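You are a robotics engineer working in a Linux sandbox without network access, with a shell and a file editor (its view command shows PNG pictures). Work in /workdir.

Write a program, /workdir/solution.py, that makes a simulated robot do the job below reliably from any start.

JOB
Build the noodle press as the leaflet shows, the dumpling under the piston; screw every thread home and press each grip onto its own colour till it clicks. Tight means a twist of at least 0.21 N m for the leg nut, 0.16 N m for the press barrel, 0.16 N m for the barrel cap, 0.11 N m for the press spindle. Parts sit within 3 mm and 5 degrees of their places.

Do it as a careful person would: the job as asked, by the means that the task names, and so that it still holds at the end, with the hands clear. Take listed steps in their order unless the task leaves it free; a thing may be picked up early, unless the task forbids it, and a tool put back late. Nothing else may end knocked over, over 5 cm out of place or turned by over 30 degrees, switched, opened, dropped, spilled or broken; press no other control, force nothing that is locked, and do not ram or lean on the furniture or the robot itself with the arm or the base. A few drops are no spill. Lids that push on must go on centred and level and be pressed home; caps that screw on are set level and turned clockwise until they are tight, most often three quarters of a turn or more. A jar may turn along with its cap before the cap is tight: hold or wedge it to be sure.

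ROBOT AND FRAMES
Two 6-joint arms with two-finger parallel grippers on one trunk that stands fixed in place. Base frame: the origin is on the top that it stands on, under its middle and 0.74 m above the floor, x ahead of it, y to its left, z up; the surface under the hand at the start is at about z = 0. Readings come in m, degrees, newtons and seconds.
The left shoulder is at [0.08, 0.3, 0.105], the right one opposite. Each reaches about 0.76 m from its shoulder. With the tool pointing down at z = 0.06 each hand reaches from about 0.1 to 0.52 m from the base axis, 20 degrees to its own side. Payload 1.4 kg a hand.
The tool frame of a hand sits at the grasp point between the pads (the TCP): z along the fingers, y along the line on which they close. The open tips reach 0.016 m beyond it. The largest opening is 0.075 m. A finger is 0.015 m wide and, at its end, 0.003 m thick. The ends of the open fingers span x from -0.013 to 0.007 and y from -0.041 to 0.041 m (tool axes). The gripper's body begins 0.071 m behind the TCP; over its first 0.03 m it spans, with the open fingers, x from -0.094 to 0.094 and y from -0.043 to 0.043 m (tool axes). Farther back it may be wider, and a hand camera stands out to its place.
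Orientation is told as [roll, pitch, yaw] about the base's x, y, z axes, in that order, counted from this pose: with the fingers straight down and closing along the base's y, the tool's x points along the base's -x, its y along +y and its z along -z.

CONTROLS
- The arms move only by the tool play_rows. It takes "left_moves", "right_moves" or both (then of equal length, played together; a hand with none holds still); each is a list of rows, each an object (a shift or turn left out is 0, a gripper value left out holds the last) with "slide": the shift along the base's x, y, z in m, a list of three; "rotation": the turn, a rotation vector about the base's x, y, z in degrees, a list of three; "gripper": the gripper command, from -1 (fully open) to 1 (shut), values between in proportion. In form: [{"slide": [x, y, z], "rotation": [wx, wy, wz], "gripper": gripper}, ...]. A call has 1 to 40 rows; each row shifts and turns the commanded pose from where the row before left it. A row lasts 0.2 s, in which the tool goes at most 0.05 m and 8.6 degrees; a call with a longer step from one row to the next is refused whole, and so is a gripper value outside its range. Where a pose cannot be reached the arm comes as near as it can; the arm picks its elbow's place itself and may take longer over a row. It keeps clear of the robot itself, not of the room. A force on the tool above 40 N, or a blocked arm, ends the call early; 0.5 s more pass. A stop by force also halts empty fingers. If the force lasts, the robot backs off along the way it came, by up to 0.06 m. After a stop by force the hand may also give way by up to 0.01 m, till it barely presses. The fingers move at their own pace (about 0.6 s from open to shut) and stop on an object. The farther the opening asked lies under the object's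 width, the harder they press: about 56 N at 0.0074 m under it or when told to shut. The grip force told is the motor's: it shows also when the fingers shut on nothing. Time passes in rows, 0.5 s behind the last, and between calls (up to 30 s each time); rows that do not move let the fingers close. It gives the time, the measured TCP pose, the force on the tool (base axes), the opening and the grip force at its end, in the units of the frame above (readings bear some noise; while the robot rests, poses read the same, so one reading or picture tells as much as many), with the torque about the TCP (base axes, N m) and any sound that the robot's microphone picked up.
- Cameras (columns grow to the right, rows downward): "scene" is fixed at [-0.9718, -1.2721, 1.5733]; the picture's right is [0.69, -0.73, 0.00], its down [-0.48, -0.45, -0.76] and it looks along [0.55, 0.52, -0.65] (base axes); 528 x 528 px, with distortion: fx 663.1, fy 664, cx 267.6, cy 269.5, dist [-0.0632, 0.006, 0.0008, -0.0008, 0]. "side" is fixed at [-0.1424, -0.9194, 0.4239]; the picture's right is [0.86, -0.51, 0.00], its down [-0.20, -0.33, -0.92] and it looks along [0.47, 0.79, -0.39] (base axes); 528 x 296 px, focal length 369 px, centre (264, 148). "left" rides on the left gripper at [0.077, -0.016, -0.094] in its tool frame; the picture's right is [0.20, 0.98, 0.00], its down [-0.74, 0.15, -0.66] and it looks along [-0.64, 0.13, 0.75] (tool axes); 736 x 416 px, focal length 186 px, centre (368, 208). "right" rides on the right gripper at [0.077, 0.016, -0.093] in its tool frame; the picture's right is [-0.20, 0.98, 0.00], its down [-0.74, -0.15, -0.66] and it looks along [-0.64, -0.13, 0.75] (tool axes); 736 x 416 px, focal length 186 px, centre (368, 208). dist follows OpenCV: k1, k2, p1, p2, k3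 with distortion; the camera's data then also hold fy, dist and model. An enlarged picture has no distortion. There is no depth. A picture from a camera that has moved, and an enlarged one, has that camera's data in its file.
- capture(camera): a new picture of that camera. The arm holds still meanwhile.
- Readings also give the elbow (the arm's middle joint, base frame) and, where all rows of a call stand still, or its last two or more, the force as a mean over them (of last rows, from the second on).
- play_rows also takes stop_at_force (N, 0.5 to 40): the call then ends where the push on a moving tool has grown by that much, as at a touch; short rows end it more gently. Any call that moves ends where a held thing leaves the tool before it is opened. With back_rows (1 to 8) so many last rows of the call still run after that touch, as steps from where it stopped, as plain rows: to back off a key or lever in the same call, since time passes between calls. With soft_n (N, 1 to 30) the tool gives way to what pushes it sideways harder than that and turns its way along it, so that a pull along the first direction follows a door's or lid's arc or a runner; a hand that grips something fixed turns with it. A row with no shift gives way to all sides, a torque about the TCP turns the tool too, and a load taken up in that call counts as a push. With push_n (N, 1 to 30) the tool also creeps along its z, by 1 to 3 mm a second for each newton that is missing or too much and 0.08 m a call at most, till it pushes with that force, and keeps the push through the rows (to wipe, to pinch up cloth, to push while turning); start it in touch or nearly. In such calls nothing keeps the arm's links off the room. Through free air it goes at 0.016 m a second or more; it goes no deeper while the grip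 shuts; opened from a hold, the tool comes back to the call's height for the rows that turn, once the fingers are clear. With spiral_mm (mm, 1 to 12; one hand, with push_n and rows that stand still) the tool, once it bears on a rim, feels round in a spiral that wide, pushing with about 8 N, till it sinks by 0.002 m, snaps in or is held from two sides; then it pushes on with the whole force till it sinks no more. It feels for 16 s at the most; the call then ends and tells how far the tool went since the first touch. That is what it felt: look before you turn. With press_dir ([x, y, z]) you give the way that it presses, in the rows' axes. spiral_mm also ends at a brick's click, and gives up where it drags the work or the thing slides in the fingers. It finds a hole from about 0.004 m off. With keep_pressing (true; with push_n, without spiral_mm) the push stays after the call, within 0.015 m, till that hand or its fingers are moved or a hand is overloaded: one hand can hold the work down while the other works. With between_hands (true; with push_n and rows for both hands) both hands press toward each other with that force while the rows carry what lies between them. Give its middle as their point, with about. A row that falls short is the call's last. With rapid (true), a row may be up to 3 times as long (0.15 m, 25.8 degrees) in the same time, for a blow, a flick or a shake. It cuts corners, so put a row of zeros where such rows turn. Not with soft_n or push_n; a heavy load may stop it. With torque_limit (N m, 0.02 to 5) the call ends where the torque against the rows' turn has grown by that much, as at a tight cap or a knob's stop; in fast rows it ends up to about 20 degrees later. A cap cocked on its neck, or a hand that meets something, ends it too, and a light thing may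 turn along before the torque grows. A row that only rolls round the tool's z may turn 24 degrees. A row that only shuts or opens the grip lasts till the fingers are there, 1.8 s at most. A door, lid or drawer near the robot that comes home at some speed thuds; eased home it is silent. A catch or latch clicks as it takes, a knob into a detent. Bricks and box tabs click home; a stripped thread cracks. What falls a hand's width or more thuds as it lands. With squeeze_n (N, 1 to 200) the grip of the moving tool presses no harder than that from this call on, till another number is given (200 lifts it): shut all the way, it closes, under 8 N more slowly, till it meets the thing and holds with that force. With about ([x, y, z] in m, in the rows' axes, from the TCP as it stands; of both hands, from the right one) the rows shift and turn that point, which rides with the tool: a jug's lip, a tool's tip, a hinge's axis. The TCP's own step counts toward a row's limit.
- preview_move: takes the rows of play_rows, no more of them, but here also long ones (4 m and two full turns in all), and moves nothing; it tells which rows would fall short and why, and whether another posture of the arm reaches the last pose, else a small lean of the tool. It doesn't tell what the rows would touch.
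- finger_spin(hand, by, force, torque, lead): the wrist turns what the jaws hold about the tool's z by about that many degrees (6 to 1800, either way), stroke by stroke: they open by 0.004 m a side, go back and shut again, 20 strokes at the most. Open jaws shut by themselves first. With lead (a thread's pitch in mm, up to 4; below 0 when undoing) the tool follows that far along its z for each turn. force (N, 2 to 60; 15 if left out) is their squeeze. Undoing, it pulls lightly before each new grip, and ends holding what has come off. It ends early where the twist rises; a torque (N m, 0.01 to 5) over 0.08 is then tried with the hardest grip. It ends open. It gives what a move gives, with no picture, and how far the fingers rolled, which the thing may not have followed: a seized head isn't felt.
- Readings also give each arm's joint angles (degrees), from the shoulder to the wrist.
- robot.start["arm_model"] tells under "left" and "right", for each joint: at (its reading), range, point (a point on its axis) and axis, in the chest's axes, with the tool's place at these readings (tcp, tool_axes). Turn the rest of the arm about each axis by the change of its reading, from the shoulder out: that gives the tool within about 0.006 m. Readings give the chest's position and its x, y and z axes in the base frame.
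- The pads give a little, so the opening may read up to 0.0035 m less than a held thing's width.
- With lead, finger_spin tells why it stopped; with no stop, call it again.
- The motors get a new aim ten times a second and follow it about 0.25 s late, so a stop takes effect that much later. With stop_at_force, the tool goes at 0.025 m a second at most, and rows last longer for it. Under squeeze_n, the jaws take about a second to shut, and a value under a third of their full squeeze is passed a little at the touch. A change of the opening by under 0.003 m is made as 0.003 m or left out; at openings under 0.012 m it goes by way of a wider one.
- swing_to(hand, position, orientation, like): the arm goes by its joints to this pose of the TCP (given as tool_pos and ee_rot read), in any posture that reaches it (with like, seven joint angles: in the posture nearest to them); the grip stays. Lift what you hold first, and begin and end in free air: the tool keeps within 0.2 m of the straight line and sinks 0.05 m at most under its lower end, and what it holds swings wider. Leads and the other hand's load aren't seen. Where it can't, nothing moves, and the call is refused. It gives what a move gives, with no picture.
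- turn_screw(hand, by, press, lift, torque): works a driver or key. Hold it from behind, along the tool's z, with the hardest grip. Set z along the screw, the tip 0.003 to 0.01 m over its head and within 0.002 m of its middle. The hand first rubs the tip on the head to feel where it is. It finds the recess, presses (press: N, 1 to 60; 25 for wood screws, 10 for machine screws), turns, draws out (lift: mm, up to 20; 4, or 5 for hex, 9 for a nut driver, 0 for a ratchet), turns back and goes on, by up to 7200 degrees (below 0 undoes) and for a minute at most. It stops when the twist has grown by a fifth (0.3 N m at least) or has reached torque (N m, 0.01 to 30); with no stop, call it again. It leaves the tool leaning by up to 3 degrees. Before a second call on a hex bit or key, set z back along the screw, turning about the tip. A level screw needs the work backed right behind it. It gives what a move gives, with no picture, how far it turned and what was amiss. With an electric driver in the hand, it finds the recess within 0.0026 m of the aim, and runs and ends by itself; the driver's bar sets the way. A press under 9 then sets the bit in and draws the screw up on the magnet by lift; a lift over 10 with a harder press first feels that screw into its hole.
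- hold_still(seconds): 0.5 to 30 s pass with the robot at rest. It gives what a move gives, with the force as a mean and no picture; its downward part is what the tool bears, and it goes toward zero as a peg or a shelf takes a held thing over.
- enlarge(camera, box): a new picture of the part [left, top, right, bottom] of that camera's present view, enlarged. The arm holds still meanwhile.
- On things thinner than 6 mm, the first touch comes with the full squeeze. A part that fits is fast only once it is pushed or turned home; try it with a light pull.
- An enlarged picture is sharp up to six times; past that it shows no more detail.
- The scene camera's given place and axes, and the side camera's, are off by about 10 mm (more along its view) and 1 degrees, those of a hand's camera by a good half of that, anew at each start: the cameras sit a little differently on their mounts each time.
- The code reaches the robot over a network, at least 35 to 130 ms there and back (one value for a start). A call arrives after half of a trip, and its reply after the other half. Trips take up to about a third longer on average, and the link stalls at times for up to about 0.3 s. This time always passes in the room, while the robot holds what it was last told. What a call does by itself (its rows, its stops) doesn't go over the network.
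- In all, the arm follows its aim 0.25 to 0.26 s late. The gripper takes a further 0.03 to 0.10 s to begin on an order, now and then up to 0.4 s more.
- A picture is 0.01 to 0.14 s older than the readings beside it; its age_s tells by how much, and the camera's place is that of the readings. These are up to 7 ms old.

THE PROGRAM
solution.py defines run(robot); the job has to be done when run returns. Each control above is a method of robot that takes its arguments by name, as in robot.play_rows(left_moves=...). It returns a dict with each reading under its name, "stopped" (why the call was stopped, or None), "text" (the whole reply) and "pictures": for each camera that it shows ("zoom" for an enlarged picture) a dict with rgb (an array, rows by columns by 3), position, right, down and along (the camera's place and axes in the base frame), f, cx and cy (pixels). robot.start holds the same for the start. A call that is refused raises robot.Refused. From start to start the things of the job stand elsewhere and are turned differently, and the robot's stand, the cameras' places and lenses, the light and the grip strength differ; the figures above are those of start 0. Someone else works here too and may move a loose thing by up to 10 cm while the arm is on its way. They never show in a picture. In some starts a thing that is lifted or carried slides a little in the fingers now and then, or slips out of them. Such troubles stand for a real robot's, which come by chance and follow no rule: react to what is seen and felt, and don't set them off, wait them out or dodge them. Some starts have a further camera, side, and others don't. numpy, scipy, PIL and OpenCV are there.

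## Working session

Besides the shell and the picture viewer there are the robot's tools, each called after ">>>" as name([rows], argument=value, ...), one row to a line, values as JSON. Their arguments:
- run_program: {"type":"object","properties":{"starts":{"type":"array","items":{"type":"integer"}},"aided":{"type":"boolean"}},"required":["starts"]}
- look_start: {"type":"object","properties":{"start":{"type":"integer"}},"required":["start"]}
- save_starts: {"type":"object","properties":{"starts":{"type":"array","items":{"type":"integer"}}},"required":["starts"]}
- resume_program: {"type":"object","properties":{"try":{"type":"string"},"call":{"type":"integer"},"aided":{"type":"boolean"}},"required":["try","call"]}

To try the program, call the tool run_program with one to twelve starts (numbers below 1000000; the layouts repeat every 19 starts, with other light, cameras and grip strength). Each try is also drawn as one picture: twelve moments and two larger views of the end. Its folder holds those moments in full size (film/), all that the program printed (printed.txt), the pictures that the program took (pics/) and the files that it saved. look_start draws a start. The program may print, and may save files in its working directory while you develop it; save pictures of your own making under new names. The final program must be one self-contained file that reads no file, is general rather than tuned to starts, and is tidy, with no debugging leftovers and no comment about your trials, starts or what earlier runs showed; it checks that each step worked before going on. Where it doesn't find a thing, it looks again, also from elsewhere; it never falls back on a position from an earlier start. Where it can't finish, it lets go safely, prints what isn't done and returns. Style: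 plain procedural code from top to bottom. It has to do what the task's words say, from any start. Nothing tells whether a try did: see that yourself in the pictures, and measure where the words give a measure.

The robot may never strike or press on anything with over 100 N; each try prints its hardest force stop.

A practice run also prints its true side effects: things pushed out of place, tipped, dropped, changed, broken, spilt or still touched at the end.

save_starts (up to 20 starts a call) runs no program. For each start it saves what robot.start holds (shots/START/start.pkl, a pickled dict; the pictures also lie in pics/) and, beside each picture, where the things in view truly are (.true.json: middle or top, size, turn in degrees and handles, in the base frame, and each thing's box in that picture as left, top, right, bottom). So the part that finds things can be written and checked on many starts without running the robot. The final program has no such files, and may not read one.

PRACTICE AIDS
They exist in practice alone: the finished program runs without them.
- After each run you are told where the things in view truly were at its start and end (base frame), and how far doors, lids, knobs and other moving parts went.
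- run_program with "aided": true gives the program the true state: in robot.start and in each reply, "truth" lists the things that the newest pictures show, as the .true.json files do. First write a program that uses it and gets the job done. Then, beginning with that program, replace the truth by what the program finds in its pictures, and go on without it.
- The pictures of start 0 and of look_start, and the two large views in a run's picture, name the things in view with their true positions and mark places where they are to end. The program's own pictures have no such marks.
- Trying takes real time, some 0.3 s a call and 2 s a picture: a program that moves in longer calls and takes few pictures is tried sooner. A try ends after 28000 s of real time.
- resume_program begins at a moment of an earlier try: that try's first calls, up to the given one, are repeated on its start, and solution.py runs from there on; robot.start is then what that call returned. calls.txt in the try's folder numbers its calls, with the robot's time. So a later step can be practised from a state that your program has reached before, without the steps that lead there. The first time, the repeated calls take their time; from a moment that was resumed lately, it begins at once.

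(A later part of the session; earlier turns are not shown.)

```bash
cd /workdir && cat src/p1*.py src/p2*.py src/p3*.py
```

```text
"""Builds the noodle press of the leaflet with two arms and their hand cameras.

One Kalman filter holds the arms' calibration and the pose of every part. It is fed by
fitting the parts' edges in the hand cameras' pictures. Lengths are in m, angles in radians.
"""

import re

import cv2
import numpy as np
from scipy.spatial import ConvexHull
from scipy.spatial.transform import Rotation

DEG = np.pi / 180
MM = 0.001
UP = np.array([0.0, 0.0, 1.0])
SIDES = ("left", "right")
OTHER = {"left": "right", "right": "left"}
chance = np.random.default_rng(1)


# ---------------------------------------------------------------- poses

def turn(vector):
    return Rotation.from_rotvec(vector).as_matrix()


def turn_vector(axes):
    return Rotation.from_matrix(axes).as_rotvec()


def pose(position=(0, 0, 0), axes=np.eye(3)):
    position = np.asarray(position, float)
    frame = np.zeros(np.broadcast_shapes(position.shape[:-1], axes.shape[:-2]) + (4, 4))
    frame[..., :3, :3], frame[..., :3, 3], frame[..., 3, 3] = axes, position, 1
    return frame


def spin(axis, angle):
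    """The turn about the x, y or z axis (0, 1, 2) as a pose."""
    frame = np.zeros(np.shape(angle) + (4, 4)) + np.eye(4)
    a, b = (axis + 1) % 3, (axis + 2) % 3
    frame[..., a, a] = frame[..., b, b] = np.cos(angle)
    frame[..., b, a], frame[..., a, b] = np.sin(angle), -np.sin(angle)
    return frame


def raised(height):
    return pose(np.multiply.outer(height, UP))


def inverse(frame):
    axes = np.swapaxes(frame[..., :3, :3], -1, -2)
    return pose(-(axes @ frame[..., :3, 3:])[..., 0], axes)


def apply(frame, points):
    points = np.asarray(points, float)
    shift = frame[..., None, :3, 3] if points.ndim > 1 else frame[..., :3, 3]
    return points @ np.swapaxes(frame[..., :3, :3], -1, -2) + shift


def nudge(twist):
    return pose(twist[..., :3], turn(twist[..., 3:]))


def twist_of(frame):
    return np.concatenate([frame[..., :3, 3], turn_vector(frame[..., :3, :3])], axis=-1)


def adjoint(frame):
    """Carries a small motion given in the frame's own axes over to its parent's."""
    result = np.zeros((6, 6))
    result[:3, :3] = result[3:, 3:] = frame[:3, :3]
    result[:3, 3:] = np.cross(frame[:3, 3], frame[:3, :3].T).T
    return result


def between(first, last, shares):
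    """Poses on the straight way from one pose to another."""
    return first @ nudge(np.multiply.outer(shares, twist_of(inverse(first) @ last)))


def length(vectors):
    return np.linalg.norm(vectors, axis=-1)


def lean(frame):
    return np.arccos(np.clip(frame[..., 2, 2], -1, 1))


def heading(frame):
    return np.arctan2(frame[..., 1, 0], frame[..., 0, 0])


# ---------------------------------------------------------------- the arms as they are drawn

ROOT = {"left": np.array([0.06, 0.3, 0.105]), "right": np.array([0.06, -0.3, 0.105])}
LINKS = np.array([[0, 0, 0], [0.02, 0, 0], [0, 0, 0.264], [0.245, 0, 0.06], [0, 0, -0.074], [0, 0, 0]])
LINK_MASS = np.array([0, 1.4, 0.95, 0.4, 0.35, 0.6])
LINK_MIDDLE = np.array([[0, 0, 0], [0, 0, 0.132], [0.13, 0, 0.05], [0, 0, -0.06], [0, 0, -0.01], [0, 0, -0.07]])
JOINT_AXIS = (2, 1, 1, 1, 0, 2)
JOINT_LOW = np.array([-170, -86, -86, -176, -72, -116]) * DEG
JOINT_HIGH = np.array([170, 116, 83, -3, 72, 116]) * DEG
DOWNWARD = spin(1, np.pi)
WRIST_TO_TOOL = pose([-0.044, 0, -0.1663]) @ DOWNWARD
WIDEST = 0.075


def chain(joints):
    """The six links' frames and the tool's, seen from the arm's root."""
    frames = [np.eye(4)]
    for index in range(6):
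        frames.append(frames[-1] @ pose(LINKS[index]) @ spin(JOINT_AXIS[index], joints[..., index]))
    return np.stack(frames[1:] + [frames[-1] @ WRIST_TO_TOOL], axis=-3)


def solve_chain(tool):
    """The joint angles for tool poses seen from the arm's root; NaN where they are too far."""
    wrist = tool @ inverse(WRIST_TO_TOOL)
    swing = np.arctan2(wrist[..., 1, 3], wrist[..., 0, 3])
    local = spin(2, -swing) @ wrist
    pitch = np.arctan2(local[..., 0, 2], local[..., 2, 2])
    tilt = -np.arcsin(np.clip(local[..., 1, 2], -1, 1))
    roll = np.arctan2(local[..., 1, 0], local[..., 1, 1])
    out = local[..., 0, 3] - LINKS[1, 0] - LINKS[4, 2] * np.sin(pitch)
    up = local[..., 2, 3] - LINKS[4, 2] * np.cos(pitch)
    upper, fore, span = LINKS[2, 2], length(LINKS[3]), np.hypot(out, up)
    span = np.where((span > 0.08) & (span < upper + fore - 0.004), span, np.nan)
    shoulder = np.arctan2(out, up) - np.arccos((upper**2 + span**2 - fore**2) / (2 * upper * span))
    elbow = np.arccos((span**2 - upper**2 - fore**2) / (2 * upper * fore)) - np.arctan2(LINKS[3, 0], LINKS[3, 2])
    return np.stack([swing, shoulder, elbow, pitch - shoulder - elbow, tilt, roll], axis=-1)


def joint_room(joints):
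    """How far the nearest joint is from its stop; below zero for what can't be reached."""
    return np.nan_to_num(np.minimum(joints - JOINT_LOW, JOINT_HIGH - joints).min(axis=-1), nan=-9.0)


def gravity_torques(joints):
    frames = chain(joints)[..., :6, :, :]
    middles = (frames[..., :3, :3] @ LINK_MIDDLE[..., None])[..., 0] + frames[..., :3, 3]
    torques = []
    for index, axis in enumerate(JOINT_AXIS):
        lever = LINK_MASS[index:] @ (middles[..., index:, :] - frames[..., index, None, :3, 3])
        torques.append((np.cross(lever, -9.81 * UP) * frames[..., index, :3, axis]).sum(axis=-1))
    return np.stack(torques, axis=-1)


def camera_mount(side):
    mirror = 1 if side == "left" else -1
    right, along = np.array([0.2028 * mirror, 0.9792, 0]), np.array([-0.6428, 0.1332 * mirror, 0.7544])
    axes = Rotation.from_matrix(np.c_[right, np.cross(along, right), along]).as_matrix()
    return pose([0.0775, -0.016 * mirror, -0.093], axes)


# ---------------------------------------------------------------- shapes, drawn in mm

def edge(points):
    """Samples along a line of points: rows of a place and the step to the next one."""
    points = np.asarray(points, float) * MM
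    return np.c_[(points[1:] + points[:-1]) / 2, np.diff(points, axis=0)]


def line(first, last):
    return edge(np.linspace(first, last, 2 + int(3 * length(np.subtract(last, first)) ** 0.5)))


def arc(radius, height, at=(0, 0), span=(0, 360)):
    count = 2 + int(5 * (radius * (span[1] - span[0]) * DEG) ** 0.5)
    angles = np.linspace(*span, count) * DEG
    radius = radius / np.cos((angles[1] - angles[0]) / 2)
    return edge(np.c_[at[0] + radius * np.cos(angles), at[1] + radius * np.sin(angles), np.full(count, height)])


def oblong(half_x, half_y, height, at=(0, 0)):
    return [(at[0] + a * half_x, at[1] + b * half_y, height) for a, b in ((1, 1), (-1, 1), (-1, -1), (1, -1))]


def ring_of(corners):
    return [line(a, b) for a, b in zip(corners, corners[1:] + corners[:1])]


def turned(profile, rims=(), walls=(), at=(0, 0)):
    """A round piece from its (radius, height) profile; its rims and the walls above some show as edges."""
    skins = [np.array([*at, *a, *b]) * MM for a, b in zip(profile, profile[1:])]
    angles = np.arange(0, 360, 22.5) * DEG
    hull = [(at[0] + r * np.cos(a), at[1] + r * np.sin(a), z) for r, z in profile for a in angles]
    return {"skins": skins, "walls": [skins[index] for index in walls], "hulls": [np.array(hull) * MM],
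            "edges": [arc(*profile[index], at) for index in rims]}


def solid(corners):
    return {"solids": [np.array(corners) * MM], "hulls": [np.array(corners) * MM]}


def block(half_x, half_y, bottom, top, at=(0, 0), shown=""):
    low, high = oblong(half_x, half_y, bottom, at), oblong(half_x, half_y, top, at)
    edges = {"top": ring_of(high), "bottom": ring_of(low), "sides": [line(a, b) for a, b in zip(low, high)]}
    return solid(low + high) | {"edges": [one for word in shown.split() for one in edges[word]]}


def rounded_block(half_x, half_y, bottom, top, radius):
    """Of a block with rounded edges only the outline shows; its fillets are their axes' ends, outward sides and radius."""
    middle, inner = np.array([0, 0, top + bottom]) / 2, np.array([half_x, half_y, (top - bottom) / 2]) - radius
    signs = np.array([(x, y, z) for x in (-1, 1) for y in (-1, 1) for z in (-1, 1)])
    fillets = [(middle + a * inner, middle + b * inner, (a + b) / 2, radius) for a in signs for b in signs if (b - a).sum() == length(b - a) == 2]
    return solid([middle + sign * (inner + radius * axis) for sign in signs for axis in np.eye(3)]) | {"fillets": fillets}


def three_times(*pieces):
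    """The pieces, drawn along x, once for each leg of the press."""
    copies = []
    for frame in spin(2, LEG_ANGLES):
        for piece in pieces:
            copy = {key: [apply(frame, one) for one in piece.get(key, [])] for key in ("solids", "hulls")}
            copy["edges"] = [np.c_[apply(frame, one[:, :3]), apply(frame, one[:, 3:])] for one in piece.get("edges", [])]
            copy["skins"] = [np.r_[frame[:2, :2] @ one[:2], one[2:]] for one in piece.get("skins", [])]
            copies.append(copy)
    return copies


def faces_of(corners):
    return np.unique(ConvexHull(corners).equations.round(6), axis=0)


def shape(colour, repeats, *pieces):
    """A part of that colour which looks the same so many times in a turn about its z; 0 if it is round."""
    model = {key: [one for piece in pieces for one in piece.get(key, [])]
             for key in ("edges", "walls", "fillets", "skins", "solids", "hulls")}
    corners = np.unique(np.vstack(model["hulls"]).round(5), axis=0)
    middle = (corners.min(axis=0) + corners.max(axis=0)) / 2
    return model | {"colour": colour, "repeats": repeats, "corners": corners, "middle": middle,
                    "radius": length(corners - middle).max(), "girth": length(corners[:, :2]).max(),
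                    "skins": np.reshape(model["skins"], (-1, 6)), "solids": [faces_of(one) for one in model["solids"]]}


def grip_shape(colour):
    return shape(colour, 0, turned([(4.3, 20), (4.3, 0), (10, 0), (10.4, 0.5), (10.4, 26), (8.5, 28), (0, 28)], (1, 3, 4, 5), (3,)))


LEG_ANGLES = np.array([90, 210, 330]) * DEG
RACK_SLOTS = (79, 29, -21, -81)
PIN_X = {"red": -42, "green": 42}
SHAPES = {
    "base": shape(
        "dark", 3,
        turned([(99.7, 0), (99.7, 13), (98, 14), (46.4, 14), (46.4, 18), (42.3, 18), (39, 14), (0, 14)], (0, 1, 3, 4)),
        *three_times(block(11.4, 11.4, 14, 35.7, (80, 0), "top bottom sides"),
                     {"edges": ring_of(oblong(7.2, 7.2, 35.7, (80, 0)))})),
    "dish": shape("pale", 0, turned([(0, 0), (38, 0), (55.7, 28), (36, 2), (0, 2)], (1, 2), (1,))),
    "leg": shape(
        "pale", 4, block(7, 7, 0, 70.4, shown="top bottom sides"), turned([(4, 70.4), (4, 95), (3, 96), (0, 96)], (2,), (0,))),
    "plate": shape(
        "red", 3,
        turned([(20.7, 0), (39, 0), (39, 10), (31.3, 10), (31.3, 17), (27.6, 17), (27.6, 10), (20.7, 10), (20.7, 0)], (4, 5)),
        *three_times(
            block(23.5, 13, 0, 10, (56.5, 0)), turned([(13, 0), (13, 10), (5, 10), (5, 0), (13, 0)], (2,), at=(80, 0)),
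            {"edges": [one for z in (0, 10) for one in (
                arc(13, z, (80, 0), (-90, 90)), arc(39, z, span=(23, 97)),
                line((38, 13, z), (80, 13, z)), line((38, -13, z), (80, -13, z)))]})),
    "nut": shape(
        "brass", 0, turned([(4.2, 0), (8, 0), (8, 4), (13.8, 4), (13.8, 13.7), (4.2, 14), (4.2, 0)], range(6), (1, 3))),
    "die": shape("pale", 0, turned([(0, 0), (27, 0), (27, 15), (24.5, 15), (24.5, 3), (0, 3)], (1, 2, 3), (1,))),
    "barrel": shape("brass", 0, turned(
        [(31.5, 0), (35.6, 0), (35.6, 17.1), (27.5, 19.1), (27.5, 78), (24.7, 78), (24.7, 15), (31.5, 15), (31.5, 0)],
        (1, 2, 3, 4, 5), (1, 3))),
    "dumpling": shape("pale", 0, turned(
        [(0, 0), (15.8, 0), (20.2, 6), (21, 18), (20.2, 30), (15.8, 36), (0, 36)], (1, 2, 3, 4, 5), (1, 2, 3, 4))),
    "piston": shape(
        "pale", 0, turned([(0, 0), (24, 0), (24, 10), (8, 10), (8, 29), (7, 30), (0, 30)], (1, 2, 5), (1, 3))),
    "cap": shape("brass", 0, turned(
        [(28, 0), (30.7, 0.3), (30.7, 10.4), (30.7, 12.6), (29.8, 13.5), (15.5, 13.5), (15.5, 26.3), (15, 26.8), (6.2, 26.8),
         (6.2, 10), (28, 10), (28, 0)], (1, 2, 3, 5, 6, 8), (1, 5))),
    "spindle": shape(
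        "pale", 1, rounded_block(52, 7.9, 52.1, 60.9, 2), turned([(0, 0), (4.8, 0), (5.8, 1.5), (5.8, 52)], (1,), (2,)),
        *[turned([(7.4, 61.3), (3.87, 61.3), (3.87, 78.1), (3, 79), (0, 79)], (0, 3), (1,), (x, 0)) for x in PIN_X.values()]),
    "red grip": grip_shape("red"),
    "green grip": grip_shape("green"),
    "rack": shape(
        "brown", 2, block(30, 105, 0, 6, shown="top"), *[block(15.5, 15.5, 6, 28, (0, y), "top") for y in RACK_SLOTS]),
    "leaflet": shape(
        "pale", 1, solid([(x, y, z) for y in (-213, 213) for x, z in ((0, 0), (157, 266), (190, 0))]),
        {"edges": ring_of([(0, -213, 3), (0, 213, 3), (157, 213, 266), (157, -213, 266)])}),
    "pole": shape("dark", 0, turned([(47, 0), (47, 90), (22, 110), (22, 380), (80, 420), (80, 600)])),
    "mount": shape("dark", 2, block(39, 103, 0, 10)),
}
PAD = np.array([0, 0, 9 * MM])
FINGER = faces_of(np.array(
    [(x, y, z) for x, z, thick in ((7.5, 16, 3), (-7, 16, 3), (-62, -40, 18), (-62, -60, 24), (7.5, -60, 24))
     for y in (0, thick)]) * MM)


def finger_balls():
    """Balls (x, y, z, radius) that fill the finger on the tool's +y side when the hand is shut."""
    balls = []
    for z, radius in ((14, 2), (9, 2.3), (3, 3), (-5, 4), (-15, 5.5), (-28, 8), (-44, 11)):
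        back = z - 21 + 1.3 * radius
        balls += [(x, radius, z, radius) for x in np.linspace(7 - radius, back, 3 + int((7 - back) / (3 * radius)))]
    return np.array(balls + [(x, 12, -58, 13) for x in (-4, -30, -56, -82)]) * MM


FINGER_BALLS = finger_balls()
PALM_BALLS = np.array([(x, y, -75, 16) for x in (-82, -57, -32, -7) for y in (-29, 0, 29)]
                      + [(-44, 0, z, 36) for z in (-105, -135, -165)] + [(-78, 0, -98, 20)]) * MM
CAMERA_BALLS = np.array([(10, 0, -118, 16), (45, 0, -115, 16), (85, -16, -108, 20), (85, 16, -108, 20)]) * MM
FOOT_BALLS = np.array([(4, y, -71, 38) for y in range(-78, 79, 26)]) * MM
ARM_BALLS = {
    0: np.array([(0, 0, -60, 55), (10, 0, 0, 55)]) * MM,
    1: np.array([(0, 0, z, 42) for z in (70, 120, 170, 220, 264)]) * MM,
    2: np.array([(20, 0, 50, 42)] + [(x, 0, 60, 36) for x in (70, 115, 160, 205, 245)]) * MM,
    3: np.array([(0, 0, -40, 42), (32, 0, -28, 34)] + [(x, 0, -74, 42) for x in (-20, 25, 72)]) * MM,
}


def hand_balls(gap):
    finger = FINGER_BALLS + [0, gap / 2, 0, 0]
    return np.vstack([finger, finger * [1, -1, 1, 1], PALM_BALLS, CAMERA_BALLS])


def moved_balls(frames, balls):
    centres = apply(frames, balls[:, :3])
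    return np.concatenate([centres, np.broadcast_to(balls[:, 3:], centres.shape[:-1] + (1,))], axis=-1)


def distance_to(model, points):
    """From points in a part's frame to its surface."""
    nearest = np.full(len(points), 9.0)
    for faces in model["solids"]:
        nearest = np.minimum(nearest, (points @ faces[:, :3].T + faces[:, 3]).max(axis=1))
    for x, y, r0, z0, r1, z1 in model["skins"]:
        r, z = np.hypot(points[:, 0] - x, points[:, 1] - y) - r0, points[:, 2] - z0
        share = np.clip((r * (r1 - r0) + z * (z1 - z0)) / ((r1 - r0) ** 2 + (z1 - z0) ** 2), 0, 1)
        nearest = np.minimum(nearest, np.hypot(r - share * (r1 - r0), z - share * (z1 - z0)))
    return nearest


def behind_solid(faces, eye, rays, ends, swell=-0.2 * MM):
    slopes = rays @ faces[:, :3].T + 1e-12
    crossings = (swell - faces[:, 3] - faces[:, :3] @ eye) / slopes
    entry = np.where(slopes < 0, crossings, 0).max(axis=1)
    return entry < np.minimum(np.where(slopes > 0, crossings, 9).min(axis=1), ends)


def behind_part(model, eye, points):
    """Which points a part hides from the eye, all in the part's frame."""
    rays = points - eye
    ends = 1 - 1.2 * MM / length(rays)
    hidden = np.zeros(len(points), bool)
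    for faces in model["solids"]:
        hidden |= behind_solid(faces, eye, rays, ends)
    with np.errstate(all="ignore"):
        for x, y, r0, z0, r1, z1 in model["skins"]:
            start = eye - [x, y, 0]
            if z0 == z1:
                share = (z0 - start[2]) / rays[:, 2]
                r = length(start[:2] + share[:, None] * rays[:, :2])
                hidden |= (share > 0) & (share < ends) & (r >= min(r0, r1)) & (r < max(r0, r1) - 0.2 * MM)
                continue
            slope = (r1 - r0) / (z1 - z0)
            r = r0 - 0.2 * MM + slope * (start[2] - z0)
            a = rays[:, 0] ** 2 + rays[:, 1] ** 2 - (slope * rays[:, 2]) ** 2
            b = rays[:, :2] @ start[:2] - r * slope * rays[:, 2]
            root = np.sqrt(b * b - a * (start[:2] @ start[:2] - r * r))
            for share in ((-b - root) / a, (-b + root) / a):
                z = start[2] + share * rays[:, 2]
                hidden |= (share > 0) & (share < ends) & (z > min(z0, z1)) & (z < max(z0, z1))
    return hidden


def behind_balls(balls, eye, points):
    rays, offsets = points - eye, balls[:, :3] - eye
    along = rays @ offsets.T / length(rays)[:, None]
    across = length(offsets) ** 2 - along**2
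    return ((along > 0) & (along < length(rays)[:, None]) & (across < balls[:, 3] ** 2)).any(axis=1)


def outline(model, eye):
    """The edge samples of a part as seen from the eye, and the number of the edge that each lies on."""
    edges = list(model["edges"])
    for x, y, r0, z0, r1, z1 in model["walls"]:
        cosine = (r0 + (r1 - r0) / (z1 - z0) * (eye[2] - z0)) / np.hypot(eye[0] - x, eye[1] - y)
        if abs(cosine) < 0.999:
            for angle in np.arctan2(eye[1] - y, eye[0] - x) + np.arccos(cosine) * np.array([-1, 1]):
                ends = [np.array([x + r * np.cos(angle), y + r * np.sin(angle), z]) / MM for r, z in ((r0, z0), (r1, z1))]
                edges.append(line(*ends))
    for first, last, outward, radius in model["fillets"]:
        normal = np.cross(last - first, eye / MM - first)
        normal *= radius * np.sign(normal @ outward) / length(normal)
        if (normal * outward).min() >= 0:
            edges.append(line(first + normal, last + normal))
    return np.vstack(edges), np.repeat(np.arange(len(edges)), [len(one) for one in edges])


# ---------------------------------------------------------------- what is believed

SLOTS = 36
DRIFT = np.array([0.45 * MM] * 3 + [0.1 * DEG] * 3)
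FIXED = np.full(6, 1e-6)
belief = {"value": {}, "parent": {}, "slot": {}, "cover": np.zeros((6 * SLOTS, 6 * SLOTS))}
parts = {}
arms = {side: {} for side in SIDES}


def spread(sideways, upward, tilt, yaw):
    """Standard deviations of a pose along and about its own axes, given in mm and degrees."""
    return np.array([sideways * MM, sideways * MM, upward * MM, tilt * DEG, tilt * DEG, yaw * DEG])


def slot(name):
    first = 6 * belief["slot"].setdefault(name, len(belief["slot"]))
    return slice(first, first + 6)


def believe(name, value, deviations, parent=None):
    """Sets a pose, or six numbers, afresh."""
    belief["value"][name], belief["parent"][name] = value, parent
    cover, own = belief["cover"], slot(name)
    cover[own, :] = cover[:, own] = 0
    cover[own, own] = np.diag(np.square(deviations))


def doubt(name, deviations, at=np.eye(4)):
    """Allows for a part having moved by about so much along and about the axes of a frame that is given in its own."""
    belief["cover"][slot(name), slot(name)] += adjoint(at) @ np.diag(np.square(deviations)) @ adjoint(at).T


def loosen(name, deviations):
    """The same along the axes of what holds the part: in a hand it swings about the pads, on the table about its middle."""
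    holder, frame = belief["parent"][name], inverse(belief["value"][name])
    doubt(name, deviations, frame @ pose(PAD) if holder in SIDES else pose(parts[name]["middle"] * (holder is None), frame[:3, :3]))


def turn_round(name):
    """Swaps the two ends of a part, or of the spindle's bar."""
    span = 70.4 * MM if kind_of(name) == "leg" else 2 * parts[name]["middle"][2]
    flip = spin(2, np.pi) if name == "spindle" else raised(span) @ DOWNWARD
    change = np.eye(6 * SLOTS)
    change[slot(name), slot(name)] = adjoint(inverse(flip))
    belief["value"][name], belief["cover"] = belief["value"][name] @ flip, change @ belief["cover"] @ change.T


def doubt_arm(side):
    """Forgets an arm's calibration, but for its joints' offsets as a first guess."""
    unknown = {
        "root": (pose(ROOT[side]), spread(8, 6, 0.6, 1)),
        "offsets": (belief["value"].get(side + " offsets", np.zeros(6)) * [0, 0, 0, 1, 1, 0], np.array([1, 1, 1.5, 3, 3, 3]) * DEG),
        "sag": (np.array([0, 0.05, 0.05, 0.4, 0.4, 0]) * DEG, np.array([0, 0.06, 0.08, 0.3, 0.3, 0.3]) * DEG),
        "play": (np.zeros(6), np.array([0.05, 0.1, 0.1, 0.1, 0.1, 0.1]) * DEG),
        "drift": (np.eye(4), DRIFT),
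        "camera": (camera_mount(side), spread(4, 4, 0.5, 0.5)),
    }
    for key, (value, deviations) in unknown.items():
        believe(f"{side} {key}", value, deviations, side if key == "camera" else None)


def note_joints(side, joints):
    """The part of the arm's error that no model explains is renewed as the arm moves."""
    arm, own = arms[side], slot(side + " drift")
    step = joints - arm.get("joints", joints)
    kept = np.exp(-length(step) / 0.7)
    belief["value"][side + " drift"] = nudge(kept * twist_of(belief["value"][side + " drift"]))
    belief["cover"][own, :] *= kept
    belief["cover"][:, own] *= kept
    doubt(side + " drift", DRIFT * np.sqrt(1 - kept**2))
    arm["joints"], arm["slack"] = joints, np.clip(arm.get("slack", 0) + step / (0.15 * DEG), -1, 1)


def error_terms(side, joints):
    torques = gravity_torques(joints)
    loaded = np.where([0, 1, 1, 1, 1, 0], np.tanh(torques / 0.05), arms[side]["slack"])
    return {"offsets": np.ones(6), "sag": torques, "play": loaded}


def joint_errors(side, joints):
    return sum(belief["value"][f"{side} {key}"] * term for key, term in error_terms(side, joints).items())


def true_chain(side, joints):
    """Where the links and the tool truly are when the joints read so."""
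    frames = belief["value"][side + " root"] @ chain(joints + joint_errors(side, joints))
    frames[..., 6, :, :] = frames[..., 6, :, :] @ belief["value"][side + " drift"]
    return frames


def joints_for(side, tool, roughly=False):
    """The joint readings at which the tool is truly at these poses."""
    value = belief["value"]
    joints = solve_chain(inverse(value[side + " root"]) @ tool @ inverse(value[side + " drift"]))
    errors = value[side + " offsets"] if roughly else joint_errors(side, joints - value[side + " offsets"])
    return np.where(joints[..., :1] * np.sign(ROOT[side][1]) < 140 * DEG, joints - errors, np.nan)


def where(name):
    """The pose of a part, a camera or (by its side) a tool in the world, whose z is 0 on the table."""
    if name is None:
        return np.eye(4)
    if name in SIDES:
        return true_chain(name, arms[name]["joints"])[6]
    return where(belief["parent"][name]) @ belief["value"][name]


def sensitivity(name):
    """How that pose moves in the world with each number of the belief."""
    result = np.zeros((6, 6 * SLOTS))
    if name in SIDES:
        joints = arms[name]["joints"]
        frames = true_chain(name, joints)
        axes = np.array([adjoint(frame)[:, 3 + axis] for frame, axis in zip(frames, JOINT_AXIS)]).T
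        for key, term in error_terms(name, joints).items():
            result[:, slot(f"{name} {key}")] = axes * term
        result[:, slot(name + " root")] = adjoint(belief["value"][name + " root"])
        result[:, slot(name + " drift")] = adjoint(frames[6])
    elif name is not None:
        result = sensitivity(belief["parent"][name])
        result[:, slot(name)] = adjoint(where(name))
    return result


def relative_sensitivity(name, reference):
    return adjoint(inverse(where(name))) @ (sensitivity(name) - sensitivity(reference))


def deviations_of(name, reference=None):
    rows = relative_sensitivity(name, reference)
    return np.sqrt(np.abs(np.diag(rows @ belief["cover"] @ rows.T)))


def absorb(rows, root, found, left_over):
    """Takes in that a pose, whose spread was root @ root.T, is at root @ found with a spread left over."""
    gain = np.linalg.solve(root, rows @ belief["cover"]).T
    belief["cover"] -= gain @ (np.eye(len(found)) - left_over) @ gain.T
    change = gain @ found
    for name, value in belief["value"].items():
        belief["value"][name] = value + change[slot(name)] if value.ndim == 1 else value @ nudge(change[slot(name)])


def constrain(name, reference, wanted, deviations, at=np.eye(4)):
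    """Takes in that a part has this pose in the reference's frame, give or take deviations at a frame of the part."""
    rows = adjoint(inverse(at)) @ relative_sensitivity(name, reference)
    root = np.linalg.cholesky(rows @ belief["cover"] @ rows.T + np.diag(np.square(deviations)))
    miss = twist_of(inverse(where(name) @ at) @ where(reference) @ wanted @ at)
    absorb(rows, root, np.linalg.solve(root, miss), np.zeros((6, 6)))


def attach(name, parent):
    """From now on the part moves with this parent."""
    change = np.eye(6 * SLOTS)
    change[slot(name)] = relative_sensitivity(name, parent)
    belief["value"][name], belief["parent"][name] = inverse(where(parent)) @ where(name), parent
    belief["cover"] = change @ belief["cover"] @ change.T


def kind_of(name):
    return name.rstrip(" 123")


def add_part(name, frame, deviations, parent=None):
    parts[name] = SHAPES[kind_of(name)]
    believe(name, frame, deviations, parent)


def middle_of(name):
    return apply(where(name), parts[name]["middle"])


def arm_balls(side, joints, gap, links=(0, 1, 2, 3)):
    frames = true_chain(side, joints)
    balls = [moved_balls(frames[..., 6, :, :], hand_balls(gap))]
    return np.concatenate(balls + [moved_balls(frames[..., link, :, :], ARM_BALLS[link]) for link in links], axis=-2)
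```

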